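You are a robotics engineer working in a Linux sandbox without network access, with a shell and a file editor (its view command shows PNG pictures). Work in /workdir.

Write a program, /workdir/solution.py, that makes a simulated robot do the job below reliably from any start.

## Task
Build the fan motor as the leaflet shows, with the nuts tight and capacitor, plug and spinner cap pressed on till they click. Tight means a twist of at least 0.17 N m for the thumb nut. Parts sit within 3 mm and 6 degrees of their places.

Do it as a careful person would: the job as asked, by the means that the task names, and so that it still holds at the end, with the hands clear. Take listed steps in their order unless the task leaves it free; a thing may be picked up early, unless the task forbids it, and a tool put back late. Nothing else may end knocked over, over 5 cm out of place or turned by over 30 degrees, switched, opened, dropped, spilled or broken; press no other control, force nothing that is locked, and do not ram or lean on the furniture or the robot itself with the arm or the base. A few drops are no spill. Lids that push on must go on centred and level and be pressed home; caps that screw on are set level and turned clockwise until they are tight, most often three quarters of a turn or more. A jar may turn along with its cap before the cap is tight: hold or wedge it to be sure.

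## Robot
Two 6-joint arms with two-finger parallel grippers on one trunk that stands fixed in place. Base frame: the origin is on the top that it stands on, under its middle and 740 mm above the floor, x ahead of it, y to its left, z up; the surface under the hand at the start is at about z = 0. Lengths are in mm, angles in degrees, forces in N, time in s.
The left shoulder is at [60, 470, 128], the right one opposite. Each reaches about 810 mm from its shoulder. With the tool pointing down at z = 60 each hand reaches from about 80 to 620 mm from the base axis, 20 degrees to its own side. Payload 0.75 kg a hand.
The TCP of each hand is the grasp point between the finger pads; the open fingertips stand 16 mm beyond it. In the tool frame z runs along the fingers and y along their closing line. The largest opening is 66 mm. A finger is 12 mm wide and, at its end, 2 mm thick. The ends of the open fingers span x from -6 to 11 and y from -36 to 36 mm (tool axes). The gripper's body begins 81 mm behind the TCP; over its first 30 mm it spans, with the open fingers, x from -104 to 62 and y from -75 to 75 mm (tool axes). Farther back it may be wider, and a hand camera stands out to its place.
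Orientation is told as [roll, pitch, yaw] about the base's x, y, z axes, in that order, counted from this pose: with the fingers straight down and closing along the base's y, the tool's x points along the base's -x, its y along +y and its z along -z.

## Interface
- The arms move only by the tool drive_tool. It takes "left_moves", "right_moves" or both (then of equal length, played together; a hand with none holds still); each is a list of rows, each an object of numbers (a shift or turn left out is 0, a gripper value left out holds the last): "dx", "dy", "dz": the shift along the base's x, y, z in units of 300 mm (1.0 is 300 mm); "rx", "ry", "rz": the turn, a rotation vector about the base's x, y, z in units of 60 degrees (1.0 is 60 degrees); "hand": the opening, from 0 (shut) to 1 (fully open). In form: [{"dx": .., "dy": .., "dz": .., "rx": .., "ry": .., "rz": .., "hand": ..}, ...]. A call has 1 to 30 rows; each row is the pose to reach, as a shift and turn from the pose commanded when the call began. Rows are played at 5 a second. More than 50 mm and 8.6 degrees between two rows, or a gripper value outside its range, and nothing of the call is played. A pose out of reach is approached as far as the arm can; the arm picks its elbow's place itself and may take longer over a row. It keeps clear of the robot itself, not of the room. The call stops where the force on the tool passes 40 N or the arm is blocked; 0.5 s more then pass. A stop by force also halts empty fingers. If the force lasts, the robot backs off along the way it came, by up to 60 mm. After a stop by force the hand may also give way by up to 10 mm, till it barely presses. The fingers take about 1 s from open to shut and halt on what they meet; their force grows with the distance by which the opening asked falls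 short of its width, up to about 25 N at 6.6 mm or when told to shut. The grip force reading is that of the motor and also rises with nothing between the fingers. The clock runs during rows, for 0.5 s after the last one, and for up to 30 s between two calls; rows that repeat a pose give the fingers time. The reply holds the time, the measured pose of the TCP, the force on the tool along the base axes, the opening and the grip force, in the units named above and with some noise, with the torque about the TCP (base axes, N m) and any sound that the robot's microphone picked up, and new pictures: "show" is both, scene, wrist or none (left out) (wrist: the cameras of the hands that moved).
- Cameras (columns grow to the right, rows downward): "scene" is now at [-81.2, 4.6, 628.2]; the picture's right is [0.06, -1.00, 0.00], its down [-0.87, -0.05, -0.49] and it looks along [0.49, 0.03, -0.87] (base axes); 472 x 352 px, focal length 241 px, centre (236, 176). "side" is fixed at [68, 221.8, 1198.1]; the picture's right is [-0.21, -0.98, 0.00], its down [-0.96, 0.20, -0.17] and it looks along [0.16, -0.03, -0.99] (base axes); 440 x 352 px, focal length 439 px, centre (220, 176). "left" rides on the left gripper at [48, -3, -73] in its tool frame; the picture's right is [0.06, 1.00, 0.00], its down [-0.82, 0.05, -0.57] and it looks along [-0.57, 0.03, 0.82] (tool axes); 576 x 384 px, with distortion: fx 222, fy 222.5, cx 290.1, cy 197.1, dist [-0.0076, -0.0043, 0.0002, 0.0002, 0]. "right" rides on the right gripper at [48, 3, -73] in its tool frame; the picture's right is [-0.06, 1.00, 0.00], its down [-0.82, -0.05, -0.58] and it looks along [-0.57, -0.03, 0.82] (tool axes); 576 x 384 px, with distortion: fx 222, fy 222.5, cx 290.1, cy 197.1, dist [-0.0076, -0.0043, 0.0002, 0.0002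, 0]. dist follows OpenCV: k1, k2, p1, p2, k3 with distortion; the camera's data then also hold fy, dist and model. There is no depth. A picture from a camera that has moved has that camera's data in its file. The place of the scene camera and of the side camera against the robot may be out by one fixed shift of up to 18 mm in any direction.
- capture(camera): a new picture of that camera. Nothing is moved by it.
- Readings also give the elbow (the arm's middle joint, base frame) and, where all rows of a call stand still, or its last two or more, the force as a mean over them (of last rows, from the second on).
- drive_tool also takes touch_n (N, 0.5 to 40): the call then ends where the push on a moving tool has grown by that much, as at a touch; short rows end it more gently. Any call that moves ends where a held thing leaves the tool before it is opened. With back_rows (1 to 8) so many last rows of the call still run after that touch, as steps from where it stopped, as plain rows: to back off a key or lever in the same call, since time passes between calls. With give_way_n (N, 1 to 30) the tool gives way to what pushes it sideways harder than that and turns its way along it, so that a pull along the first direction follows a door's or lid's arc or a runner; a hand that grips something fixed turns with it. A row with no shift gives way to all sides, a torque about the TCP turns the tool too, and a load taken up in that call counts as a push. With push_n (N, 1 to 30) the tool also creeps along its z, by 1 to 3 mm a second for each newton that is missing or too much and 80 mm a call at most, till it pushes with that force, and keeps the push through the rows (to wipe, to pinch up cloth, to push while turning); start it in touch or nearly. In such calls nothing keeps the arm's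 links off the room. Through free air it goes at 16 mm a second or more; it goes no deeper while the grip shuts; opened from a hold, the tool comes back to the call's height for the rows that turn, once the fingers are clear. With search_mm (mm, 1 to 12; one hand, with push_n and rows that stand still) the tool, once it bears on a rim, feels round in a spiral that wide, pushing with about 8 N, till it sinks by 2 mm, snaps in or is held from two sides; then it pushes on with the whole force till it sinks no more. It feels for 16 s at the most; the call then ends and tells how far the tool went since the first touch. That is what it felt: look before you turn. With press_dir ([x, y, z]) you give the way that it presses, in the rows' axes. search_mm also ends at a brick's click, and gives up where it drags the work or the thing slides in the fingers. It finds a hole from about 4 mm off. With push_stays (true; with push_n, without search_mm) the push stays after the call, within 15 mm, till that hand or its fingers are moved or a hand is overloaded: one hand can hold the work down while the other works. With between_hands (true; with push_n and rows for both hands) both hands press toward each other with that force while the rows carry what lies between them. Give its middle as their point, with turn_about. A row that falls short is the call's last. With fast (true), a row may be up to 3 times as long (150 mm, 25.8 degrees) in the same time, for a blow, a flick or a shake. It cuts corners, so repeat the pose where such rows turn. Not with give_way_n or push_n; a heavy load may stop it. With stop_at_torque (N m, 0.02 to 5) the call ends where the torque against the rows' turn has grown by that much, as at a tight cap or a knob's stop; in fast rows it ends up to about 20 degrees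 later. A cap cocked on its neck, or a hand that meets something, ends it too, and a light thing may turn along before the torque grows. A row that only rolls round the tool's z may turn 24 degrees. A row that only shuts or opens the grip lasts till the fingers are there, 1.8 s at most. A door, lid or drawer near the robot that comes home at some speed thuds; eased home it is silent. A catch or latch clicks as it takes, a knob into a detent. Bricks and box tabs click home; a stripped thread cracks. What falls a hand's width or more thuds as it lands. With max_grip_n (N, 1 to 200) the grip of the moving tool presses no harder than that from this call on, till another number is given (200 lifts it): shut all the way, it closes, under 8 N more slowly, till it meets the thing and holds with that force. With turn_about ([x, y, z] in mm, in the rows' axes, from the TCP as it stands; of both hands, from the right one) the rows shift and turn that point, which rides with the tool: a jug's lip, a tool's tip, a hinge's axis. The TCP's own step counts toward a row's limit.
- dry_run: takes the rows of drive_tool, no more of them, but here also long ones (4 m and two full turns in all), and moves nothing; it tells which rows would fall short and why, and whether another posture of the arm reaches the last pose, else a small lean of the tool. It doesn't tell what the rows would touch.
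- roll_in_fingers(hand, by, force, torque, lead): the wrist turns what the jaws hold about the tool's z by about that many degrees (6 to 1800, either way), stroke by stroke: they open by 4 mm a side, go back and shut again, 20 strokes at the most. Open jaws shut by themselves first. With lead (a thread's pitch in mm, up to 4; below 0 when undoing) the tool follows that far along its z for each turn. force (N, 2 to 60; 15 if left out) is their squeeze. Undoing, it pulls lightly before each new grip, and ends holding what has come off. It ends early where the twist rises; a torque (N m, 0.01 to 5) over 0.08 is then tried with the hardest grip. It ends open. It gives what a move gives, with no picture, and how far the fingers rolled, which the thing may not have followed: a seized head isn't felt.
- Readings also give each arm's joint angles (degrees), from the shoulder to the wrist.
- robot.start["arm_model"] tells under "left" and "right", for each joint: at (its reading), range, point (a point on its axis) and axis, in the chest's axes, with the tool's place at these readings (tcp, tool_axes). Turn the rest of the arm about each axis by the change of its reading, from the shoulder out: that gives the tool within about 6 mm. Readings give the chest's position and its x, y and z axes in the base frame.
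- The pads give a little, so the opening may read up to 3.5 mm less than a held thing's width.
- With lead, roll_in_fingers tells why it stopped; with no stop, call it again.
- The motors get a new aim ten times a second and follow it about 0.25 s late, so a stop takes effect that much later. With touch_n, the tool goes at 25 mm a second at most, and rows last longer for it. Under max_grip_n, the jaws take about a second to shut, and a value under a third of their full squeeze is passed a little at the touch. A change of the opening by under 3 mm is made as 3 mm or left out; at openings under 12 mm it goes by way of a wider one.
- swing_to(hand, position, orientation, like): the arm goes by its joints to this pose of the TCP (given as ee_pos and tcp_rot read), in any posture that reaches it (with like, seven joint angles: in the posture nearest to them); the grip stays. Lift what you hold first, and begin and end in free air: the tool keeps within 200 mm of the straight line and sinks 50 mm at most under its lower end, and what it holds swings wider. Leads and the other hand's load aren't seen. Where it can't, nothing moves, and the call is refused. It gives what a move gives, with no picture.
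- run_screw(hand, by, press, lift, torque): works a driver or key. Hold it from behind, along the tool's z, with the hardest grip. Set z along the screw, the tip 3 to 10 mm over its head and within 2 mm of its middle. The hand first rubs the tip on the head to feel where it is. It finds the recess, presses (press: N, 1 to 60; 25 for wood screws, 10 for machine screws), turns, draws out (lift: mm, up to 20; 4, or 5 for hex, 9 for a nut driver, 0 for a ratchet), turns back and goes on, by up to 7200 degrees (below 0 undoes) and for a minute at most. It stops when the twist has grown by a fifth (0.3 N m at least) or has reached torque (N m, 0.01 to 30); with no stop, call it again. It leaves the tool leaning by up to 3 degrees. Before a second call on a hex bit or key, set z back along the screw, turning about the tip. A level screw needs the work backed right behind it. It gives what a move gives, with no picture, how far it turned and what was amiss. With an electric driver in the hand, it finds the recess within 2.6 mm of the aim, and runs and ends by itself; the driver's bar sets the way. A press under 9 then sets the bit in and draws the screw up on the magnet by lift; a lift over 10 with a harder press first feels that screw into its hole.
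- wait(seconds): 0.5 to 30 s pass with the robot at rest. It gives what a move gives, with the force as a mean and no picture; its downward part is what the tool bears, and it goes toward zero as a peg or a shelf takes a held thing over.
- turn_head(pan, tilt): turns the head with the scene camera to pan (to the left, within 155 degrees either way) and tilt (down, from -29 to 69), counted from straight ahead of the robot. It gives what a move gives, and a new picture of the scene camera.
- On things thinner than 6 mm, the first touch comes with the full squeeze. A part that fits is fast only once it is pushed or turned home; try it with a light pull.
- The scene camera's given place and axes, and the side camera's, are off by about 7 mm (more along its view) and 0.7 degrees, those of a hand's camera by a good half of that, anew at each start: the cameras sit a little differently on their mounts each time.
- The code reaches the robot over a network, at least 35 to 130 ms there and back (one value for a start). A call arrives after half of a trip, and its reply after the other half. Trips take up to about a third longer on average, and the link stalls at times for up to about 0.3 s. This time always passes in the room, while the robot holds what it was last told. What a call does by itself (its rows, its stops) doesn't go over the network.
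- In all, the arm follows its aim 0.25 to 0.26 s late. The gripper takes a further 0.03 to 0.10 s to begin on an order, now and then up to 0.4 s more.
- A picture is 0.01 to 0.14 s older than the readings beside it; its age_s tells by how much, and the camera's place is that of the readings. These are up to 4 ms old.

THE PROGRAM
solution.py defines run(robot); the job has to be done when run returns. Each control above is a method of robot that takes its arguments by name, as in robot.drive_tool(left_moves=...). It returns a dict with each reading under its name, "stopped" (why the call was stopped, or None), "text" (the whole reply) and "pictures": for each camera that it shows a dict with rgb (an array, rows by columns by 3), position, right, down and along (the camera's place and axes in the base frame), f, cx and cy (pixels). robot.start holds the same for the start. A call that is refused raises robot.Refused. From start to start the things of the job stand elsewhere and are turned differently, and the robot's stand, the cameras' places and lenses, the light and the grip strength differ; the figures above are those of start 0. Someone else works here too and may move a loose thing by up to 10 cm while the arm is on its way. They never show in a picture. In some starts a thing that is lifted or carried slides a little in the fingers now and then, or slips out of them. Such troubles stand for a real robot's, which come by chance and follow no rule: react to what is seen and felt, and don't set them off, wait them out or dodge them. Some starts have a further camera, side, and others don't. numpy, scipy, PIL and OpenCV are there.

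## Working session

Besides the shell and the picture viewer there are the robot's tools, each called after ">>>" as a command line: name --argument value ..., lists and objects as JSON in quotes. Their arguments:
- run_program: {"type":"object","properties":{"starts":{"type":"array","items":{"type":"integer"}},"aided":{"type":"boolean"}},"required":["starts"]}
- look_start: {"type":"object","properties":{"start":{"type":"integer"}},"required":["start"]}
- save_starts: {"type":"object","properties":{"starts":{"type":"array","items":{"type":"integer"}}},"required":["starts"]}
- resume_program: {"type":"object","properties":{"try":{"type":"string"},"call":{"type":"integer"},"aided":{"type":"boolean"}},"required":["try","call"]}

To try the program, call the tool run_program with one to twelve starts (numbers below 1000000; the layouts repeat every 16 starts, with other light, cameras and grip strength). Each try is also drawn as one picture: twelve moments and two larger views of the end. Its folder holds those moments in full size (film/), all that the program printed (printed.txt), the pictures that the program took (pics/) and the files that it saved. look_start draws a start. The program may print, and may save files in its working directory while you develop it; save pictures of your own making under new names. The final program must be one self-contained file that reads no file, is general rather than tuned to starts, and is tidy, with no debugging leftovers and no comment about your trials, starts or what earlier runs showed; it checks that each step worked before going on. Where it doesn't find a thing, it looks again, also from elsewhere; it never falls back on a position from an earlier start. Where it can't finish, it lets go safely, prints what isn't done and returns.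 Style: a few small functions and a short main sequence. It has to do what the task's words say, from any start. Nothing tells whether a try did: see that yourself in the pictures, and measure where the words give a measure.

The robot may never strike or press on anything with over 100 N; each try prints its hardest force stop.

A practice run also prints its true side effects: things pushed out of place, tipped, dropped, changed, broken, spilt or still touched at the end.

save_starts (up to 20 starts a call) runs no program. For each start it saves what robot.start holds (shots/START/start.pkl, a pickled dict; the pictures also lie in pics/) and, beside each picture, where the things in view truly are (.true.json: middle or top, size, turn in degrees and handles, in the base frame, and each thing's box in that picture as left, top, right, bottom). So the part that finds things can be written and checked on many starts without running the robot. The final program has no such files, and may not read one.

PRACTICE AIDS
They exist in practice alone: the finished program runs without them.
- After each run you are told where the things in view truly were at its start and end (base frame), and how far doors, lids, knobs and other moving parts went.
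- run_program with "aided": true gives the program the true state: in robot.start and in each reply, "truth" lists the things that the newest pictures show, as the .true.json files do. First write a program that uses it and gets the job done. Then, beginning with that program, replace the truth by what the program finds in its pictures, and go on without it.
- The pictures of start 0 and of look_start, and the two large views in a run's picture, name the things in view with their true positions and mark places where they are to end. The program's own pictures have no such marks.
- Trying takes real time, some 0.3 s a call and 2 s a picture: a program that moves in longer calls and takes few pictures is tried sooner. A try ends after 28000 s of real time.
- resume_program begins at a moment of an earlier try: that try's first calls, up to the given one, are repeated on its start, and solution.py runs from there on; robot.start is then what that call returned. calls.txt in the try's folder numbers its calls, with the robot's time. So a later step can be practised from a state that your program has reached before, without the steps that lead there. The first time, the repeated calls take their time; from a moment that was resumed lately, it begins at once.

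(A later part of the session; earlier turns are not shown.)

>>> run_program --starts '[64,65,66,68,69,70,71,72,73,74]' --aided true

```text
start 64: the program ran to its end; ended at 796 s after 303 calls; force stops 1, the hardest at 48 N; side effects: fan capacitor is still touched; picture: runs/019_start64/film.png
truly, at the start (base frame, mm): motor bearing middle [335.0, -163.0, 17.0], turned -141.0 degrees; stator yoke middle [187.0, 283.0, 13.0], turned 146.0 degrees; red wound pole middle [444.0, 149.0, 26.0], turned -32.0 degrees; yellow wound pole middle [318.0, -324.0, 26.0], turned -176.0 degrees; red wound pole middle [172.0, -84.0, 26.0], turned -23.0 degrees; yellow wound pole middle [159.0, 16.0, 26.0], turned 40.0 degrees; rotor middle [487.0, -215.0, 71.0], turned 118.0 degrees; brass spacer middle [252.0, 72.0, 17.0], turned 73.0 degrees; motor bearing middle [415.0, 72.0, 5.0], turned 11.0 degrees; front end shield middle [401.0, 283.0, 19.0], turned 63.0 degrees; drive collar middle [480.0, -298.0, 5.0], turned -21.0 degrees; fan impeller middle [407.0, 558.0, 13.0], turned 11.0 degrees; thumb nut middle [171.0, 77.0, 8.0], turned 36.0 degrees; thumb nut middle [249.0, 137.0, 18.0], turned 157.0 degrees; thumb nut middle [138.0, 135.0, 8.0], turned -25.0 degrees; thumb nut middle [203.0, 134.0, 8.0], turned 96.0 degrees
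truly, at the end (base frame, mm): motor bearing middle [335.0, -163.0, 17.0], turned -141.0 degrees; stator yoke middle [187.0, 283.0, 13.0], turned 146.0 degrees; red wound pole middle [444.0, 149.0, 26.0], turned -32.0 degrees; yellow wound pole middle [318.0, -324.0, 26.0], turned -176.0 degrees; red wound pole middle [172.0, -84.0, 26.0], turned -23.0 degrees; yellow wound pole middle [159.0, 16.0, 26.0], turned 40.0 degrees; rotor middle [487.0, -215.0, 71.0], turned 118.0 degrees; brass spacer middle [252.0, 72.0, 17.0], turned 73.0 degrees; motor bearing middle [415.0, 72.0, 5.0], turned 11.0 degrees; front end shield middle [401.0, 283.0, 19.0], turned 63.0 degrees; drive collar middle [480.0, -298.0, 5.0], turned -21.0 degrees; fan impeller middle [407.0, 558.0, 13.0], turned 11.0 degrees; thumb nut middle [171.0, 77.0, 8.0], turned 36.0 degrees; thumb nut middle [249.0, 137.0, 18.0], turned 157.0 degrees; thumb nut middle [138.0, 135.0, 8.0], turned -25.0 degrees; thumb nut middle [203.0, 134.0, 8.0], turned 96.0 degrees
step 15 bad [15] cpu 98

start 65: the program ran to its end; ended at 721 s after 290 calls; force stops 0; side effects: none; picture: runs/019_start65/film.png
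truly, at the start (base frame, mm): motor bearing middle [453.0, 52.0, 5.0], turned -93.0 degrees; stator yoke middle [159.0, 297.0, 13.0], turned -92.0 degrees; red wound pole middle [313.0, -189.0, 38.0], turned -152.0 degrees; yellow wound pole middle [450.0, -309.0, 26.0], turned 37.0 degrees; red wound pole middle [240.0, -20.0, 38.0], turned 100.0 degrees; yellow wound pole middle [162.0, -23.0, 26.0], turned 40.0 degrees; rotor middle [280.0, -322.0, 71.0], turned 124.0 degrees; brass spacer middle [381.0, -109.0, 19.0], turned 175.0 degrees; motor bearing middle [407.0, 155.0, 10.0], turned -31.0 degrees; front end shield middle [401.0, 288.0, 19.0], turned 72.0 degrees; drive collar middle [332.0, 17.0, 5.0], turned -173.0 degrees; fan impeller middle [341.0, 508.0, 13.0], turned -12.0 degrees; thumb nut middle [463.0, -95.0, 8.0], turned 78.0 degrees; thumb nut middle [160.0, 125.0, 8.0], turned 56.0 degrees; thumb nut middle [186.0, -175.0, 8.0], turned -20.0 degrees; thumb nut middle [163.0, -247.0, 8.0], turned -37.0 degrees
truly, at the end (base frame, mm): motor bearing middle [453.0, 52.0, 5.0], turned -93.0 degrees; stator yoke middle [159.0, 297.0, 13.0], turned -92.0 degrees; red wound pole middle [313.0, -189.0, 38.0], turned -152.0 degrees; yellow wound pole middle [450.0, -309.0, 26.0], turned 37.0 degrees; red wound pole middle [240.0, -20.0, 38.0], turned 100.0 degrees; yellow wound pole middle [162.0, -23.0, 26.0], turned 40.0 degrees; rotor middle [280.0, -322.0, 71.0], turned 124.0 degrees; brass spacer middle [381.0, -109.0, 19.0], turned 175.0 degrees; motor bearing middle [407.0, 155.0, 10.0], turned -31.0 degrees; front end shield middle [401.0, 288.0, 19.0], turned 72.0 degrees; drive collar middle [332.0, 17.0, 5.0], turned -173.0 degrees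; fan impeller middle [341.0, 508.0, 13.0], turned -12.0 degrees; thumb nut middle [463.0, -95.0, 8.0], turned 78.0 degrees; thumb nut middle [160.0, 125.0, 8.0], turned 56.0 degrees; thumb nut middle [186.0, -175.0, 8.0], turned -20.0 degrees; thumb nut middle [163.0, -247.0, 8.0], turned -37.0 degrees
step 15 bad [] cpu 85

start 66: the program ran to its end; ended at 625 s after 218 calls; force stops 1, the hardest at 43 N; side effects: fan capacitor is still touched; picture: runs/019_start66/film.png
truly, at the start (base frame, mm): motor bearing middle [115.0, -12.0, 5.0], turned -37.0 degrees; stator yoke middle [80.0, 277.0, 13.0], turned -37.0 degrees; red wound pole middle [138.0, 231.0, 14.0], turned 2.0 degrees; yellow wound pole middle [254.0, -242.0, 38.0], turned -19.0 degrees; red wound pole middle [286.0, -79.0, 38.0], turned 82.0 degrees; yellow wound pole middle [358.0, -270.0, 38.0], turned -81.0 degrees; rotor middle [114.0, -253.0, 71.0], turned 136.0 degrees; brass spacer middle [385.0, 67.0, 7.0], turned -124.0 degrees; motor bearing middle [335.0, 85.0, 15.0], turned 21.0 degrees; front end shield middle [287.0, 312.0, 19.0], turned 123.0 degrees; drive collar middle [58.0, 86.0, 5.0], turned 6.0 degrees; fan impeller middle [247.0, 515.0, 13.0], turned -110.0 degrees; thumb nut middle [307.0, -228.0, 20.0], turned 79.0 degrees; thumb nut middle [339.0, -361.0, 8.0], turned 168.0 degrees; thumb nut middle [84.0, -133.0, 8.0], turned 20.0 degrees; thumb nut middle [221.0, -343.0, 10.0], turned 45.0 degrees
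truly, at the end (base frame, mm): motor bearing middle [115.0, -12.0, 5.0], turned -37.0 degrees; stator yoke middle [80.0, 277.0, 13.0], turned -37.0 degrees; red wound pole middle [138.0, 231.0, 14.0], turned 2.0 degrees; yellow wound pole middle [254.0, -242.0, 38.0], turned -19.0 degrees; red wound pole middle [286.0, -79.0, 38.0], turned 82.0 degrees; yellow wound pole middle [358.0, -270.0, 38.0], turned -81.0 degrees; rotor middle [114.0, -253.0, 71.0], turned 136.0 degrees; brass spacer middle [385.0, 67.0, 7.0], turned -124.0 degrees; motor bearing middle [335.0, 85.0, 15.0], turned 21.0 degrees; front end shield middle [287.0, 312.0, 19.0], turned 123.0 degrees; drive collar middle [58.0, 86.0, 5.0], turned 6.0 degrees; fan impeller middle [247.0, 515.0, 13.0], turned -110.0 degrees; thumb nut middle [307.0, -228.0, 20.0], turned 79.0 degrees; thumb nut middle [339.0, -361.0, 8.0], turned 168.0 degrees; thumb nut middle [84.0, -133.0, 8.0], turned 20.0 degrees; thumb nut middle [221.0, -343.0, 10.0], turned 45.0 degrees
step 15 bad [14, 15] cpu 89

start 68: the program ran to its end; ended at 800 s after 300 calls; force stops 0; side effects: none; picture: runs/019_start68/film.png
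truly, at the start (base frame, mm): motor bearing middle [532.0, -167.0, 5.0], turned 129.0 degrees; stator yoke middle [163.0, 317.0, 13.0], turned -167.0 degrees; red wound pole middle [178.0, 141.0, 26.0], turned -4.0 degrees; yellow wound pole middle [162.0, -34.0, 26.0], turned 94.0 degrees; red wound pole middle [476.0, -192.0, 26.0], turned 172.0 degrees; yellow wound pole middle [302.0, -155.0, 38.0], turned 4.0 degrees; rotor middle [328.0, -276.0, 71.0], turned 48.0 degrees; brass spacer middle [302.0, -57.0, 19.0], turned 149.0 degrees; motor bearing middle [235.0, 204.0, 11.0], turned 101.0 degrees; front end shield middle [338.0, 385.0, 19.0], turned -112.0 degrees; drive collar middle [107.0, 157.0, 5.0], turned -46.0 degrees; fan impeller middle [349.0, 593.0, 13.0], turned -109.0 degrees; thumb nut middle [408.0, 274.0, 8.0], turned -13.0 degrees; thumb nut middle [179.0, -201.0, 11.0], turned -86.0 degrees; thumb nut middle [450.0, -20.0, 8.0], turned 58.0 degrees; thumb nut middle [427.0, -120.0, 20.0], turned -131.0 degrees
truly, at the end (base frame, mm): motor bearing middle [532.0, -167.0, 5.0], turned 129.0 degrees; stator yoke middle [163.0, 317.0, 13.0], turned -167.0 degrees; red wound pole middle [178.0, 141.0, 26.0], turned -4.0 degrees; yellow wound pole middle [162.0, -34.0, 26.0], turned 94.0 degrees; red wound pole middle [476.0, -192.0, 26.0], turned 172.0 degrees; yellow wound pole middle [302.0, -155.0, 38.0], turned 4.0 degrees; rotor middle [328.0, -276.0, 71.0], turned 48.0 degrees; brass spacer middle [302.0, -57.0, 19.0], turned 149.0 degrees; motor bearing middle [235.0, 204.0, 11.0], turned 101.0 degrees; front end shield middle [338.0, 385.0, 19.0], turned -112.0 degrees; drive collar middle [107.0, 157.0, 5.0], turned -46.0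 degrees; fan impeller middle [349.0, 593.0, 13.0], turned -109.0 degrees; thumb nut middle [408.0, 274.0, 8.0], turned -13.0 degrees; thumb nut middle [179.0, -201.0, 11.0], turned -86.0 degrees; thumb nut middle [450.0, -20.0, 8.0], turned 58.0 degrees; thumb nut middle [427.0, -120.0, 20.0], turned -131.0 degrees
step 15 bad [] cpu 94

start 69: the program ran to its end; ended at 801 s after 299 calls; force stops 0; side effects: none; picture: runs/019_start69/film.png
truly, at the start (base frame, mm): motor bearing middle [389.0, 261.0, 15.0], turned 169.0 degrees; stator yoke middle [122.0, 252.0, 13.0], turned -79.0 degrees; red wound pole middle [179.0, 148.0, 26.0], turned 102.0 degrees; yellow wound pole middle [457.0, -164.0, 26.0], turned 45.0 degrees; red wound pole middle [378.0, -203.0, 26.0], turned 93.0 degrees; yellow wound pole middle [308.0, -194.0, 26.0], turned -80.0 degrees; rotor middle [424.0, 39.0, 83.0], turned 104.0 degrees; motor bearing middle [319.0, 81.0, 17.0], turned 66.0 degrees; front end shield middle [334.0, 429.0, 19.0], turned -87.0 degrees; drive collar middle [211.0, 110.0, 11.0], turned -176.0 degrees; fan impeller middle [332.0, 623.0, 13.0], turned -93.0 degrees; thumb nut middle [143.0, 24.0, 8.0], turned 54.0 degrees; thumb nut middle [286.0, -94.0, 20.0], turned -45.0 degrees; thumb nut middle [138.0, -64.0, 8.0], turned -2.0 degrees; thumb nut middle [447.0, -105.0, 8.0], turned -11.0 degrees; fan capacitor middle [419.0, 170.0, 8.0], turned -171.0 degrees
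truly, at the end (base frame, mm): motor bearing middle [389.0, 261.0, 15.0], turned 169.0 degrees; stator yoke middle [122.0, 252.0, 13.0], turned -79.0 degrees; red wound pole middle [179.0, 148.0, 26.0], turned 102.0 degrees; yellow wound pole middle [457.0, -164.0, 26.0], turned 45.0 degrees; red wound pole middle [378.0, -203.0, 26.0], turned 93.0 degrees; yellow wound pole middle [308.0, -194.0, 26.0], turned -80.0 degrees; rotor middle [425.0, 39.0, 83.0], turned 104.0 degrees; brass spacer middle [429.0, 119.0, 7.0], turned 102.0 degrees; motor bearing middle [320.0, 82.0, 17.0], turned 66.0 degrees; front end shield middle [334.0, 429.0, 19.0], turned -87.0 degrees; drive collar middle [211.0, 110.0, 11.0], turned -176.0 degrees; fan impeller middle [332.0, 623.0, 13.0], turned -93.0 degrees; thumb nut middle [143.0, 24.0, 8.0], turned 54.0 degrees; thumb nut middle [286.0, -93.0, 20.0], turned -45.0 degrees; thumb nut middle [138.0, -64.0, 8.0], turned -2.0 degrees; thumb nut middle [448.0, -105.0, 8.0], turned -12.0 degrees
step 15 bad [] cpu 97

start 70: the program ran to its end; ended at 1078 s after 507 calls; force stops 0; side effects: none; picture: runs/019_start70/film.png
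truly, at the start (base frame, mm): motor bearing middle [226.0, 159.0, 5.0], turned 136.0 degrees; stator yoke middle [236.0, 325.0, 13.0], turned -143.0 degrees; red wound pole middle [501.0, -124.0, 26.0], turned -40.0 degrees; yellow wound pole middle [390.0, 31.0, 26.0], turned 53.0 degrees; red wound pole middle [357.0, -204.0, 38.0], turned -100.0 degrees; yellow wound pole middle [258.0, -93.0, 38.0], turned 3.0 degrees; rotor middle [426.0, -319.0, 71.0], turned -75.0 degrees; brass spacer middle [456.0, -150.0, 7.0], turned -79.0 degrees; motor bearing middle [411.0, 212.0, 5.0], turned 179.0 degrees; front end shield middle [386.0, 341.0, 19.0], turned -80.0 degrees; drive collar middle [81.0, -157.0, 5.0], turned 119.0 degrees; fan impeller middle [357.0, 550.0, 13.0], turned -16.0 degrees; thumb nut middle [377.0, -97.0, 20.0], turned 114.0 degrees; thumb nut middle [161.0, -37.0, 8.0], turned 101.0 degrees; thumb nut middle [281.0, -282.0, 20.0], turned 119.0 degrees; thumb nut middle [424.0, 99.0, 8.0], turned 45.0 degrees
truly, at the end (base frame, mm): motor bearing middle [226.0, 159.0, 5.0], turned 136.0 degrees; stator yoke middle [236.0, 325.0, 13.0], turned -143.0 degrees; red wound pole middle [501.0, -124.0, 26.0], turned -40.0 degrees; yellow wound pole middle [390.0, 31.0, 26.0], turned 53.0 degrees; red wound pole middle [357.0, -204.0, 38.0], turned -100.0 degrees; yellow wound pole middle [258.0, -93.0, 38.0], turned 3.0 degrees; rotor middle [426.0, -319.0, 71.0], turned -75.0 degrees; motor bearing middle [411.0, 212.0, 5.0], turned 179.0 degrees; front end shield middle [386.0, 341.0, 19.0], turned -80.0 degrees; drive collar middle [81.0, -157.0, 5.0], turned 119.0 degrees; fan impeller middle [357.0, 550.0, 13.0], turned -16.0 degrees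; thumb nut middle [377.0, -97.0, 20.0], turned 114.0 degrees; thumb nut middle [161.0, -37.0, 8.0], turned 101.0 degrees; thumb nut middle [281.0, -282.0, 20.0], turned 119.0 degrees; thumb nut middle [424.0, 99.0, 8.0], turned 45.0 degrees; fan capacitor middle [318.0, 45.0, 39.0], turned -91.0 degrees
step 15 bad [14] cpu 124

start 71: the program ran to its end; ended at 737 s after 290 calls; force stops 0; side effects: none; picture: runs/019_start71/film.png
truly, at the start (base frame, mm): motor bearing middle [186.0, 153.0, 5.0], turned -165.0 degrees; stator yoke middle [189.0, 313.0, 13.0], turned 5.0 degrees; red wound pole middle [176.0, -234.0, 26.0], turned 148.0 degrees; yellow wound pole middle [241.0, -126.0, 38.0], turned -90.0 degrees; red wound pole middle [264.0, 33.0, 26.0], turned 80.0 degrees; yellow wound pole middle [317.0, -219.0, 38.0], turned -127.0 degrees; rotor middle [110.0, -28.0, 21.0], turned -85.0 degrees; brass spacer middle [142.0, -134.0, 7.0], turned -139.0 degrees; motor bearing middle [232.0, -196.0, 17.0], turned 42.0 degrees; front end shield middle [351.0, 312.0, 19.0], turned 36.0 degrees; drive collar middle [228.0, 172.0, 11.0], turned -92.0 degrees; fan impeller middle [351.0, 557.0, 13.0], turned 132.0 degrees; thumb nut middle [166.0, 94.0, 8.0], turned -40.0 degrees; thumb nut middle [359.0, -136.0, 20.0], turned 61.0 degrees; thumb nut middle [432.0, -326.0, 8.0], turned 171.0 degrees; thumb nut middle [450.0, -25.0, 8.0], turned -56.0 degrees
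truly, at the end (base frame, mm): motor bearing middle [186.0, 153.0, 5.0], turned -165.0 degrees; stator yoke middle [189.0, 313.0, 13.0], turned 5.0 degrees; red wound pole middle [176.0, -234.0, 26.0], turned 148.0 degrees; yellow wound pole middle [241.0, -126.0, 38.0], turned -90.0 degrees; red wound pole middle [264.0, 33.0, 26.0], turned 80.0 degrees; yellow wound pole middle [317.0, -219.0, 38.0], turned -127.0 degrees; rotor middle [110.0, -28.0, 21.0], turned -85.0 degrees; brass spacer middle [142.0, -134.0, 7.0], turned -139.0 degrees; motor bearing middle [232.0, -196.0, 17.0], turned 43.0 degrees; front end shield middle [351.0, 312.0, 19.0], turned 36.0 degrees; drive collar middle [228.0, 172.0, 11.0], turned -92.0 degrees; fan impeller middle [351.0, 557.0, 13.0], turned 132.0 degrees; thumb nut middle [166.0, 94.0, 8.0], turned -40.0 degrees; thumb nut middle [359.0, -136.0, 20.0], turned 61.0 degrees; thumb nut middle [432.0, -326.0, 8.0], turned 171.0 degrees; thumb nut middle [450.0, -25.0, 8.0], turned -56.0 degrees
step 15 bad [] cpu 93

start 72: the program ran to its end; ended at 890 s after 338 calls; force stops 0; side effects: none; picture: runs/019_start72/film.png
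truly, at the start (base frame, mm): motor bearing middle [446.0, 87.0, 10.0], turned -175.0 degrees; stator yoke middle [246.0, 366.0, 13.0], turned -73.0 degrees; red wound pole middle [194.0, -51.0, 26.0], turned 128.0 degrees; yellow wound pole middle [187.0, -136.0, 26.0], turned 69.0 degrees; red wound pole middle [191.0, 23.0, 26.0], turned 133.0 degrees; yellow wound pole middle [539.0, -125.0, 14.0], turned -109.0 degrees; rotor middle [483.0, -155.0, 83.0], turned 174.0 degrees; brass spacer middle [512.0, 153.0, 7.0], turned -156.0 degrees; motor bearing middle [259.0, 156.0, 5.0], turned 22.0 degrees; front end shield middle [397.0, 374.0, 19.0], turned -116.0 degrees; drive collar middle [203.0, 169.0, 5.0], turned -25.0 degrees; fan impeller middle [309.0, 621.0, 13.0], turned -116.0 degrees; thumb nut middle [340.0, -62.0, 20.0], turned 50.0 degrees; thumb nut middle [330.0, -265.0, 8.0], turned 147.0 degrees; thumb nut middle [388.0, -247.0, 8.0], turned 1.0 degrees; thumb nut middle [416.0, 23.0, 20.0], turned -55.0 degrees
truly, at the end (base frame, mm): motor bearing middle [446.0, 87.0, 10.0], turned -175.0 degrees; stator yoke middle [246.0, 366.0, 13.0], turned -73.0 degrees; red wound pole middle [194.0, -51.0, 26.0], turned 128.0 degrees; yellow wound pole middle [187.0, -136.0, 26.0], turned 69.0 degrees; red wound pole middle [191.0, 23.0, 26.0], turned 133.0 degrees; yellow wound pole middle [539.0, -125.0, 14.0], turned -109.0 degrees; rotor middle [483.0, -155.0, 83.0], turned 174.0 degrees; brass spacer middle [512.0, 153.0, 7.0], turned -156.0 degrees; motor bearing middle [259.0, 156.0, 5.0], turned 22.0 degrees; front end shield middle [397.0, 374.0, 19.0], turned -116.0 degrees; drive collar middle [203.0, 169.0, 5.0], turned -25.0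 degrees; fan impeller middle [309.0, 621.0, 13.0], turned -116.0 degrees; thumb nut middle [340.0, -62.0, 20.0], turned 50.0 degrees; thumb nut middle [330.0, -265.0, 8.0], turned 147.0 degrees; thumb nut middle [388.0, -247.0, 8.0], turned 1.0 degrees; thumb nut middle [416.0, 23.0, 20.0], turned -55.0 degrees
step 15 bad [14] cpu 110

start 73: the program ran to its end; ended at 765 s after 303 calls; force stops 0; side effects: none; picture: runs/019_start73/film.png
truly, at the start (base frame, mm): motor bearing middle [136.0, 124.0, 5.0], turned -156.0 degrees; stator yoke middle [231.0, 319.0, 13.0], turned -96.0 degrees; red wound pole middle [175.0, -20.0, 38.0], turned 104.0 degrees; yellow wound pole middle [148.0, 75.0, 26.0], turned -1.0 degrees; red wound pole middle [411.0, 169.0, 26.0], turned 41.0 degrees; yellow wound pole middle [107.0, -286.0, 14.0], turned -112.0 degrees; rotor middle [98.0, -164.0, 71.0], turned 27.0 degrees; brass spacer middle [256.0, 102.0, 17.0], turned 51.0 degrees; motor bearing middle [206.0, 105.0, 5.0], turned 8.0 degrees; front end shield middle [371.0, 311.0, 19.0], turned -78.0 degrees; drive collar middle [453.0, -239.0, 5.0], turned -58.0 degrees; fan impeller middle [264.0, 537.0, 13.0], turned -118.0 degrees; thumb nut middle [491.0, -138.0, 8.0], turned 125.0 degrees; thumb nut middle [291.0, -89.0, 20.0], turned 122.0 degrees; thumb nut middle [357.0, -336.0, 8.0], turned -167.0 degrees; thumb nut middle [343.0, -235.0, 20.0], turned 152.0 degrees
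truly, at the end (base frame, mm): motor bearing middle [136.0, 124.0, 5.0], turned -156.0 degrees; stator yoke middle [231.0, 319.0, 13.0], turned -96.0 degrees; red wound pole middle [175.0, -20.0, 38.0], turned 105.0 degrees; yellow wound pole middle [148.0, 75.0, 26.0], turned -1.0 degrees; red wound pole middle [411.0, 169.0, 26.0], turned 41.0 degrees; yellow wound pole middle [107.0, -286.0, 14.0], turned -112.0 degrees; rotor middle [98.0, -164.0, 71.0], turned 27.0 degrees; brass spacer middle [256.0, 102.0, 17.0], turned 51.0 degrees; motor bearing middle [206.0, 105.0, 5.0], turned 8.0 degrees; front end shield middle [371.0, 311.0, 19.0], turned -78.0 degrees; drive collar middle [453.0, -239.0, 5.0], turned -58.0 degrees; fan impeller middle [264.0, 537.0, 13.0], turned -118.0 degrees; thumb nut middle [491.0, -138.0, 8.0], turned 125.0 degrees; thumb nut middle [291.0, -89.0, 20.0], turned 122.0 degrees; thumb nut middle [357.0, -336.0, 8.0], turned -167.0 degrees; thumb nut middle [343.0, -235.0, 20.0], turned 152.0 degrees
step 15 bad [] cpu 94

start 74: the program ran to its end; ended at 760 s after 300 calls; force stops 0; side effects: none; picture: runs/019_start74/film.png
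truly, at the start (base frame, mm): motor bearing middle [358.0, 267.0, 5.0], turned 146.0 degrees; stator yoke middle [149.0, 260.0, 13.0], turned -101.0 degrees; red wound pole middle [234.0, 38.0, 26.0], turned 25.0 degrees; yellow wound pole middle [449.0, -80.0, 26.0], turned -39.0 degrees; red wound pole middle [413.0, 61.0, 26.0], turned -106.0 degrees; yellow wound pole middle [459.0, -270.0, 26.0], turned 87.0 degrees; rotor middle [360.0, -300.0, 71.0], turned -77.0 degrees; brass spacer middle [287.0, -173.0, 19.0], turned -22.0 degrees; motor bearing middle [574.0, -226.0, 5.0], turned 80.0 degrees; front end shield middle [315.0, 374.0, 19.0], turned 176.0 degrees; drive collar middle [116.0, 77.0, 5.0], turned 173.0 degrees; fan impeller middle [288.0, 594.0, 13.0], turned 3.0 degrees; thumb nut middle [374.0, -210.0, 20.0], turned 83.0 degrees; thumb nut middle [172.0, -150.0, 11.0], turned -94.0 degrees; thumb nut middle [341.0, -145.0, 20.0], turned -68.0 degrees; thumb nut middle [201.0, 126.0, 8.0], turned -152.0 degrees
truly, at the end (base frame, mm): motor bearing middle [358.0, 267.0, 5.0], turned 146.0 degrees; stator yoke middle [149.0, 260.0, 13.0], turned -101.0 degrees; red wound pole middle [234.0, 38.0, 26.0], turned 25.0 degrees; yellow wound pole middle [449.0, -80.0, 26.0], turned -39.0 degrees; red wound pole middle [413.0, 61.0, 26.0], turned -106.0 degrees; yellow wound pole middle [459.0, -270.0, 26.0], turned 87.0 degrees; rotor middle [360.0, -300.0, 71.0], turned -77.0 degrees; brass spacer middle [287.0, -173.0, 19.0], turned -22.0 degrees; motor bearing middle [574.0, -226.0, 5.0], turned 80.0 degrees; front end shield middle [315.0, 374.0, 19.0], turned 176.0 degrees; drive collar middle [116.0, 77.0, 5.0], turned 173.0 degrees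; fan impeller middle [288.0, 594.0, 13.0], turned 3.0 degrees; thumb nut middle [374.0, -210.0, 20.0], turned 83.0 degrees; thumb nut middle [172.0, -150.0, 11.0], turned -94.0 degrees; thumb nut middle [341.0, -145.0, 20.0], turned -68.0 degrees; thumb nut middle [201.0, 126.0, 8.0], turned -152.0 degrees
step 15 bad [] cpu 93
```

```bash
cd /workdir; for s in 64 65 66 68 69 70 71 72 73 74; do echo == $s; grep -E "GRIP|TRIAL|SEARCH|PECK|MISHAP|UNFIN|CRASH|SEEN|TAMPED" runs/019_start$s/dev.txt | sed -e 's/clicked False//; s/TRIAL //; s/capacitor/cap./' | cut -c1-150 | awk '{ $2=""; print }' | head -34; done | head -230
```

```text
== 64
[114  GRIP plug gap 23.0 [ 0.67 1.31 35. ]
[118  plug B h 7.0 6.9 TRUE [-70.3 -76.7 -20.6] tilt 0
[124  plug C h 6.2 4.6 TRUE [-70.1 -76.8 -20.8] tilt 0
[130  plug E h 6.9 6.3 TRUE [-70.3 -76.6 -20.7] tilt 0
[136  plug B h 6.8 6.8 TRUE [-70.3 -76.7 -20.9] tilt 0
[143  plug C h 6.2 5.7 TRUE [-70.3 -76.5 -21.1] tilt 0
[151  plug E h 7.0 7.0 TRUE [-70.3 -76.5 -20.7] tilt 0
[158  plug B h 5.8 5.0 TRUE [-70.3 -76.6 -20.7] tilt 0
[166  plug C h 7.0 6.9 TRUE [-70.5 -76.5 -20.7] tilt 0
[174  plug E h 7.3 7.3 TRUE [-70.3 -76.5 -20.6] tilt 0
[187  PECK plug (0, 0) height -2.1 IN
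[189  SEEN plug released at -1.2 [1.19] [-1.01 0.45 0.13 2.7 1.93 0.73] sits TRUE [-69.8 -76.3 -20.5] tilt 0
[232  GRIP cap. gap 36.7 [-0.3 -3.58 32.92]
[237  cap. B h 6.5 6.1 TRUE [-68.1 27.8 -22.5] tilt 0
[245  cap. C h 8.0 8.1 TRUE [-68.3 28. -22.7] tilt 0
[252  cap. E h 8.1 8.0 TRUE [-68.4 27.8 -22.5] tilt 0
[260  cap. B h 7.6 7.7 TRUE [-68.3 28.1 -22.9] tilt 0
[268  cap. C h 7.9 7.9 TRUE [-68.4 28.1 -22.9] tilt 0
[276  cap. E h 8.3 8.3 TRUE [-68.2 28. -22.8] tilt 0
[282  cap. B h 6.2 6.6 TRUE [-68.3 28.1 -22.6] tilt 0
[290  cap. C h 6.6 5.2 TRUE [-68.5 28. -22.7] tilt 0
[298  cap. E h 18.2 22.2 TRUE [-18.3 42.1 19.2] tilt 42
[301  MISHAP a move was refused (row 1 steps farther than a row can; nothing moved) None
[301  MISHAP a move was refused (row 1 steps farther than a row can; nothing moved) None
[301  UNFINISHED a move was refused (row 1 steps farther than a row can; nothing moved)
== 65
[92  GRIP plug gap 22.8 [ 0.9 1.46 35.07]
[98  plug B h 7.6 7.4 TRUE [ 79.7 69. -19.4] tilt 0
[103  plug C h 6.5 5.3 TRUE [ 79.6 68.9 -19.9] tilt 0
[109  plug E h 6.9 7.0 TRUE [ 79.7 69. -19.8] tilt 0
[115  plug B h 7.2 7.2 TRUE [ 79.7 69. -19.7] tilt 0
[123  plug C h 6.8 6.7 TRUE [ 79.5 68.9 -20. ] tilt 0
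[131  plug E h 6.8 6.8 TRUE [ 79.6 69.1 -19.8] tilt 0
[138  plug B h 7.1 7.0 TRUE [ 79.6 69. -19.8] tilt 0
[144  plug C h 6.7 6.6 TRUE [ 79.7 68.9 -20.1] tilt 0
[152  plug E h 6.7 6.6 TRUE [ 79.7 69.1 -19.7] tilt 0
[170  PECK plug (0, 0) height -1.8 IN
[172  SEEN plug released at -1.6 [1.12] [-0.42 0.85 0.17 3.3 0.94 0.18] sits TRUE [ 79.6 69. -19.7] tilt 0
[213  GRIP cap. gap 36.9 [-0.1 -2.11 35.74]
[218  cap. B h 5.8 4.5 TRUE [ 7.4 -31.9 -34.3] tilt 0
[226  cap. C h 5.9 5.4 TRUE [ 7.4 -31.6 -34.4] tilt 0
[233  cap. E h 7.3 7.1 TRUE [ 7.5 -31.7 -34.9] tilt 0
[241  cap. B h 5.4 5.2 TRUE [ 7.3 -31.9 -34.8] tilt 0
[246  cap. C h 7.8 7.8 TRUE [ 7.8 -31.6 -34.5] tilt 0
[254  cap. E h 5.9 5.7 TRUE [ 7. -31.7 -34.8] tilt 0
[260  cap. B h 6.4 5.6 TRUE [ 7.6 -31.6 -34.4] tilt 0
[265  cap. C h 6.6 6.2 TRUE [ 7.5 -31.8 -34.3] tilt 0
[273  cap. E h 7.3 6.0 TRUE [ 7.4 -31.8 -34.4] tilt 0
[288  PECK cap. (0, 0) height -0.7 IN
[290  SEEN cap. released at -0.8 [0.77 0.79 0.75] [ 0.02 2.44 0.26 5.65 1.2 -0.5 ] OFF TRUE [ 7. -32.7 -34.5] tilt 0
== 66
[113  GRIP plug gap 22.8 [ 0.1 -0.27 37.35]
[117  plug B h 6.4 6.3 TRUE [ 67.7 -79.3 -23.7] tilt 0
[122  plug C h 6.4 4.9 TRUE [ 67.5 -79.6 -23.7] tilt 0
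[127  plug E h 6.6 6.5 TRUE [ 67.6 -79.4 -23.8] tilt 0
[133  plug B h 6.5 6.5 TRUE [ 67.5 -79.6 -23.6] tilt 0
[138  plug C h 6.5 6.4 TRUE [ 67.8 -79.6 -23.9] tilt 0
[143  plug E h 6.7 6.7 TRUE [ 67.9 -79.4 -23.9] tilt 0
[148  plug B h 6.9 6.9 TRUE [ 67.5 -79.5 -23.7] tilt 0
[153  plug C h 6.8 6.7 TRUE [ 67.6 -79.6 -23.8] tilt 0
[160  plug E h 6.7 6.6 TRUE [ 67.6 -79.6 -23.8] tilt 0
[178  PECK plug (0, 0) height 3.8 IN
[180  SEEN plug released at 4.5 [0.79 0.78 0.81] [ 1.81 1.82 -0. 0.52 9.6 -1.3 ] OFF TRUE [ 63.7 -81. -23.2] tilt 0
[190  TAMPED -0.5
[192  SEEN plug released at -0.5 [0.2 0.45 0.26] [ 2.92 4.45 -0.06 4.2 19.14 -4.24] OFF TRUE [ 60.3 -82.8 -22.9] tilt 0
[192  MISHAP the plug does not sit fast in its place [267.16 164.43 38.1 ]
[196  MISHAP the plug lies the other way round None
[196  UNFINISHED the plug lies the other way round
[198  MISHAP the hand met something on its way None
[217  MISHAP a move was refused (row 1 steps farther than a row can; nothing moved) None
[217  UNFINISHED a move was refused (row 1 steps farther than a row can; nothing moved)
== 68
[95  MISHAP the fingers missed the plug [107.25 -94.61 14.11]
[107  GRIP plug gap 10.9 [-2.57 0.39 31.55]
[114  plug B h 6.6 6.4 TRUE [ 95.4 8.6 -29.4] tilt 0
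[120  plug C h 7.2 7.0 TRUE [ 95.2 8.7 -30. ] tilt 0
[125  plug E h 8.6 7.2 TRUE [ 95.2 8.5 -30.2] tilt 0
[130  plug B h 7.8 7.7 TRUE [ 95.1 8.4 -29.9] tilt 0
[135  plug C h 6.7 6.6 TRUE [ 95.2 8.6 -30. ] tilt 0
[140  plug E h 8.8 7.7 TRUE [ 95.3 8.5 -30. ] tilt 0
[145  plug B h 8.4 7.4 TRUE [ 95.3 8.9 -29.8] tilt 0
[151  plug C h 7.0 6.7 TRUE [ 95.1 9. -29.8] tilt 0
[158  plug E h 8.8 7.6 TRUE [ 95.3 8.5 -29.8] tilt 0
[164  SEARCH plug h 8.8 TRUE [ 95.2 8.7 -29.8] tilt 0 inger_gap: 46.9 right_finger_force: 0.0 right_joint angles: [19.3, -29.8, 0.0, 110.9, 0
[176  PECK plug (0, 0) height 0.2 IN
[178  SEEN plug released at 0.0 [1.] [-0.04 -0.58 0.05 -0.86 -0.67 -0.32] sits TRUE [ 95.5 9. -30. ] tilt 0
[218  GRIP cap. gap 37.0 [ 0.01 -4.11 30.67]
[222  cap. B h 9.8 9.7 TRUE [-79. 108.3 -27.9] tilt 28
[228  cap. C h 7.6 7.4 TRUE [-79. 108.4 -28.8] tilt 28
[236  cap. E h 7.3 7.2 TRUE [-79.2 108.4 -28.6] tilt 28
[243  cap. B h 7.2 7.1 TRUE [-79.2 108.3 -28.5] tilt 28
[251  cap. C h 7.0 6.9 TRUE [-79.2 108.4 -28.7] tilt 28
[258  cap. E h 7.0 6.9 TRUE [-79.4 108.3 -28.4] tilt 28
[264  cap. B h 6.6 6.4 TRUE [-79.3 108.5 -28.6] tilt 28
[269  cap. C h 6.2 5.7 TRUE [-79.1 108.3 -28.5] tilt 28
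[274  cap. E h 7.0 6.9 TRUE [-79.3 108.5 -28.7] tilt 28
[279  SEARCH cap. h 1.8 TRUE [-79.1 108.2 -28.8] tilt 28 w: [-34.0, -501.0, 417.9] left joints allow a turn about the tool's z of: [140.0, -210
[284  PECK cap. (0, 0) height 7.6 blocked -0.9
[289  PECK cap. (-1.1, 0) height 7.7 blocked -0.8
[298  PECK cap. (1.1, 0) height -2.6 IN
[300  SEEN cap. released at -1.8 [0.79] [-0.29 1.94 0.13 4.15 1.07 -0.57] sits TRUE [-79. 107.3 -28.3] tilt 28
== 69
[100  GRIP plug gap 22.8 [ 0.35 4.36 32.32]
[104  plug B h 7.5 7.0 TRUE [-1.5 0.8 7.3] tilt 1
[111  plug C h 8.4 7.6 TRUE [-1.4 0.8 7.2] tilt 1
[119  plug E h 6.6 6.2 TRUE [-1.3 0.7 5.2] tilt 1
[124  plug B h 8.4 8.4 TRUE [-1.6 -0.1 8.3] tilt 2
[130  plug C h 7.2 6.7 TRUE [-1.5 0.7 6.3] tilt 1
[135  plug E h 7.7 6.3 TRUE [-1.4 0.8 5.4] tilt 2
[140  plug B h 6.8 5.9 TRUE [-1.6 0.9 5.2] tilt 2
[147  plug C h 7.1 5.6 TRUE [-1.2 0.7 5.2] tilt 1
[152  plug E h 7.6 6.7 TRUE [-1.5 0.7 6.3] tilt 2
[158  SEARCH plug h 9.4 TRUE [9.6 4.6 9.4] tilt 3 ger_gap: 46.8 right_finger_force: 0.0 right_joint angles: [18.1, -30.1, 0.0, 112.5, 3.5, 98.4
[170  PECK plug (0, 0) height 0.5 IN
[172  SEEN plug released at 1.2 [1.24] [-1.12 0.36 0.16 -0.22 2.48 0.9 ] sits TRUE [-0.9 0.3 0.5] tilt 0
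[215  GRIP cap. gap 36.9 [ 0.2 -3.48 31.86]
[221  cap. B h 6.2 5.9 TRUE [-2.4 0.4 5.2] tilt 1
[229  cap. C h 5.9 5.6 TRUE [-2.3 0.2 6. ] tilt 0
[237  cap. E h 6.0 5.5 TRUE [-2.3 0.3 5.9] tilt 1
[243  cap. B h 5.9 5.0 TRUE [-2.2 0.4 5. ] tilt 2
[250  cap. C h 7.9 7.7 TRUE [-3.2 -0.7 7.9] tilt 2
[258  cap. E h 5.7 4.9 TRUE [-2.6 0.4 4.8] tilt 1
[264  cap. B h 6.2 4.3 TRUE [-2.3 0.4 3.8] tilt 2
[272  cap. C h 6.1 6.2 TRUE [-2.3 0.2 5.9] tilt 2
[280  cap. E h 6.0 5.6 TRUE [-2.4 0.3 5.7] tilt 1
[285  SEARCH cap. h 8.7 TRUE [ 7.7 -0.7 7.9] tilt 2 r_gap: 60.9 right_finger_force: 0.0 right_joint angles: [19.1, -30.0, 0.0, 111.7, 2.9, 99.
[297  PECK cap. (0, 0) height -0.7 IN
[299  SEEN cap. released at 0.1 [0.88] [-0.35 1.15 0.37 2.57 1.74 -0.08] sits TRUE [ -0.4 -63.1 -23.1] tilt 0
== 70
[100  GRIP plug gap 22.9 [-0.09 -3.72 31.72]
[104  plug B h 8.4 7.5 TRUE [ 91.5 -2.6 -33.1] tilt 0
[109  plug C h 8.3 7.4 TRUE [ 91.3 -2.4 -33.2] tilt 0
[114  plug E h 9.0 8.9 TRUE [ 91.6 -2.6 -33.2] tilt 0
[119  plug B h 9.3 9.2 TRUE [ 91.5 -2.5 -33.1] tilt 0
[126  plug C h 8.6 7.8 TRUE [ 91.5 -2.6 -33.3] tilt 0
[131  plug E h 8.7 8.7 TRUE [ 91.5 -2.7 -33.3] tilt 0
[139  plug B h 8.2 7.1 TRUE [ 91.7 -2.5 -33.4] tilt 0
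[144  plug C h 8.6 8.3 TRUE [ 91.5 -2.6 -33.3] tilt 0
[152  plug E h 9.4 8.5 TRUE [ 91.6 -2.5 -33.3] tilt 0
[165  PECK plug (0, 0) height 8.9 blocked -0.1
[172  PECK plug (-1.1, 0) height 9.2 blocked 0.2
[178  PECK plug (1.1, 0) height 8.9 blocked -0.1
[182  PECK plug (-0.5, 0.8) height 8.6 blocked -0.4
[189  PECK plug (-0.5, -0.8) height 8.6 blocked -0.4
[193  PECK plug (-2, 0) height 8.4 blocked -0.6
[199  PECK plug (0, 0) height 8.9 blocked -0.1
[206  PECK plug (2, 0) height 8.8 blocked -0.2
[211  PECK plug (0.5, 1.2) height 9.0 blocked 0.0
[216  PECK plug (0.5, -1.2) height 8.9 blocked -0.1
[218  MISHAP the plug would not go in None
[232  GRIP plug gap 22.9 [-0.42 -1.98 32.55]
[238  plug B h 7.6 7.3 TRUE [ 91.4 -2.7 -33.2] tilt 0
[246  plug C h 6.6 5.8 TRUE [ 91.6 -2.8 -33.2] tilt 0
[252  plug E h 7.8 7.7 TRUE [ 91.4 -2.4 -33.4] tilt 0
[260  plug B h 9.8 9.6 TRUE [ 91.6 -2.6 -33.2] tilt 0
[267  plug C h 7.8 7.4 TRUE [ 91.3 -2.6 -33.2] tilt 0
[275  plug E h 8.5 7.6 TRUE [ 91.6 -2.4 -33.2] tilt 0
[281  plug B h 8.4 8.2 TRUE [ 91.7 -2.6 -33.3] tilt 0
[287  plug C h 8.6 7.8 TRUE [ 91.4 -2.5 -33.2] tilt 0
[292  plug E h 8.3 8.2 TRUE [ 91.3 -2.8 -33.3] tilt 0
[305  PECK plug (0, 0) height 10.6 blocked 1.6
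[312  PECK plug (-1.1, 0) height 8.8 blocked -0.2
[317  PECK plug (1.1, 0) height 8.8 blocked -0.2
== 71
[105  GRIP plug gap 23.0 [ 0.04 -2.04 31.71]
[111  plug B h 8.2 7.1 TRUE [-86.4 -42.9 -26.8] tilt 90
[118  plug C h 7.9 7.8 TRUE [-86.7 -42.9 -26.9] tilt 90
[124  plug E h 8.1 8.0 TRUE [-86.5 -43. -26.9] tilt 90
[129  plug B h 7.7 6.3 TRUE [-86.7 -42.8 -26.9] tilt 90
[135  plug C h 7.8 7.5 TRUE [-86.6 -42.8 -27. ] tilt 90
[140  plug E h 7.8 7.6 TRUE [-86.6 -42.7 -26.7] tilt 90
[148  plug B h 7.0 6.6 TRUE [-86.9 -42.7 -27. ] tilt 90
[153  plug C h 7.7 7.6 TRUE [-86.7 -42.9 -26.9] tilt 90
[160  plug E h 7.7 7.6 TRUE [-86.6 -42.7 -26.9] tilt 90
[177  PECK plug (0, 0) height -1.7 IN
[179  SEEN plug released at -2.0 [0.97] [ 0.42 -0.99 -0.13 -1.91 -0.48 0.17] sits TRUE [-87. -42.4 -26.9] tilt 90
[214  GRIP cap. gap 37.0 [ 0.15 -1.67 30.8 ]
[218  cap. B h 6.0 5.1 TRUE [-51.6 -12.2 -13.7] tilt 0
[226  cap. C h 6.0 4.0 TRUE [-51.9 -12.2 -13.9] tilt 0
[231  cap. E h 8.0 8.0 TRUE [-51.7 -12.3 -14. ] tilt 0
[237  cap. B h 6.3 5.8 TRUE [-51.7 -12.3 -13.8] tilt 0
[245  cap. C h 6.1 5.8 TRUE [-51.5 -12.3 -13.9] tilt 0
[251  cap. E h 7.9 7.7 TRUE [-51.7 -12.3 -14. ] tilt 0
[258  cap. B h 6.3 5.8 TRUE [-51.6 -12.3 -13.9] tilt 0
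[264  cap. C h 6.8 6.5 TRUE [-51.8 -12.3 -13.8] tilt 0
[272  cap. E h 6.9 6.4 TRUE [-51.6 -12.2 -13.9] tilt 0
[288  PECK cap. (0, 0) height -1.6 IN
[290  SEEN cap. released at -0.9 [0.8 0.81 0.61] [ 0.11 2.35 0.02 5.63 0.27 -0.44] OFF TRUE [-51.8 -13.3 -13.6] tilt 0
== 72
[97  GRIP plug gap 23.2 [ 0.8 0.95 31.64]
[102  plug B h 7.5 6.3 TRUE [ 27.8 107.7 -19.8] tilt 0
[107  plug C h 6.7 6.3 TRUE [ 27.7 107.8 -19.9] tilt 0
[114  plug E h 8.3 8.3 TRUE [ 27.7 107.6 -19.9] tilt 0
[119  plug B h 8.3 7.2 TRUE [ 27.7 107.9 -19.8] tilt 0
[126  plug C h 6.6 6.1 TRUE [ 27.7 107.8 -19.9] tilt 0
[133  plug E h 6.4 6.3 TRUE [ 27.8 107.8 -19.8] tilt 0
[138  plug B h 6.4 6.3 TRUE [ 27.6 107.7 -19.8] tilt 0
[144  plug C h 6.8 5.9 TRUE [ 27.7 107.6 -19.9] tilt 0
[149  plug E h 8.1 8.0 TRUE [ 27.8 107.7 -19.7] tilt 0
[163  PECK plug (0, 0) height -0.2 IN
[165  SEEN plug released at 0.6 [0.26 0.34 0.36] [ 4.69 -12.14 6.86 6.11 -6.61 -2.27] OFF TRUE [ 24.5 121.2 -26.4] tilt 0
[165  MISHAP the plug does not sit fast in its place [370.26 266.01 38.1 ]
[168  MISHAP the plug is no longer where it was [371.36 266.86 44.69]
[168  UNFINISHED the plug is no longer where it was
[214  MISHAP the cap. slipped out of the fingers [363.25 108.64 128.31]
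[262  GRIP cap. gap 36.9 [-0.39 -2.76 35.46]
[269  cap. B h 8.5 8.5 TRUE [ 74.7 -9.4 -29.5] tilt 21
[276  cap. C h 8.2 8.1 TRUE [ 74.7 -9. -29.5] tilt 21
[283  cap. E h 8.1 8.1 TRUE [ 74.6 -9.2 -29.5] tilt 21
[288  cap. B h 7.0 6.7 TRUE [ 74.7 -9.2 -29.6] tilt 21
[294  cap. C h 7.9 7.9 TRUE [ 74.6 -8.9 -29.6] tilt 21
[300  cap. E h 8.1 8.0 TRUE [ 74.6 -9. -29.6] tilt 21
[307  cap. B h 6.7 5.8 TRUE [ 74.7 -9.2 -29.5] tilt 21
[314  cap. C h 7.7 7.2 TRUE [ 74.6 -9.1 -29.3] tilt 21
[320  cap. E h 8.2 8.1 TRUE [ 74.6 -9.1 -29.6] tilt 21
[336  PECK cap. (0, 0) height -0.7 IN
[338  SEEN cap. released at -0.4 [0.78] [-0.08 1.02 0.31 2.9 0.8 -0.22] sits TRUE [ 74.6 -9.5 -29.9] tilt 21
== 73
[111  GRIP plug gap 22.8 [ 0.52 3.43 30.63]
[116  plug B h 7.6 6.9 TRUE [ 92. -43.8 -13.1] tilt 0
[122  plug C h 8.4 6.8 TRUE [ 92.2 -43.4 -13. ] tilt 0
[130  plug E h 8.7 8.6 TRUE [ 92. -43.6 -12.9] tilt 0
[136  plug B h 8.5 7.7 TRUE [ 92.3 -43.3 -13.1] tilt 0
[144  plug C h 7.2 6.0 TRUE [ 92.1 -43.5 -13.2] tilt 0
[151  plug E h 8.9 8.9 TRUE [ 92. -43.6 -12.9] tilt 0
[157  plug B h 8.1 7.1 TRUE [ 92.1 -43.7 -13.1] tilt 0
[163  plug C h 8.2 7.3 TRUE [ 92.1 -43.6 -13. ] tilt 0
[168  plug E h 8.5 8.4 TRUE [ 92. -43.7 -13.2] tilt 0
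[181  PECK plug (0, 0) height 8.4 blocked -0.6
```

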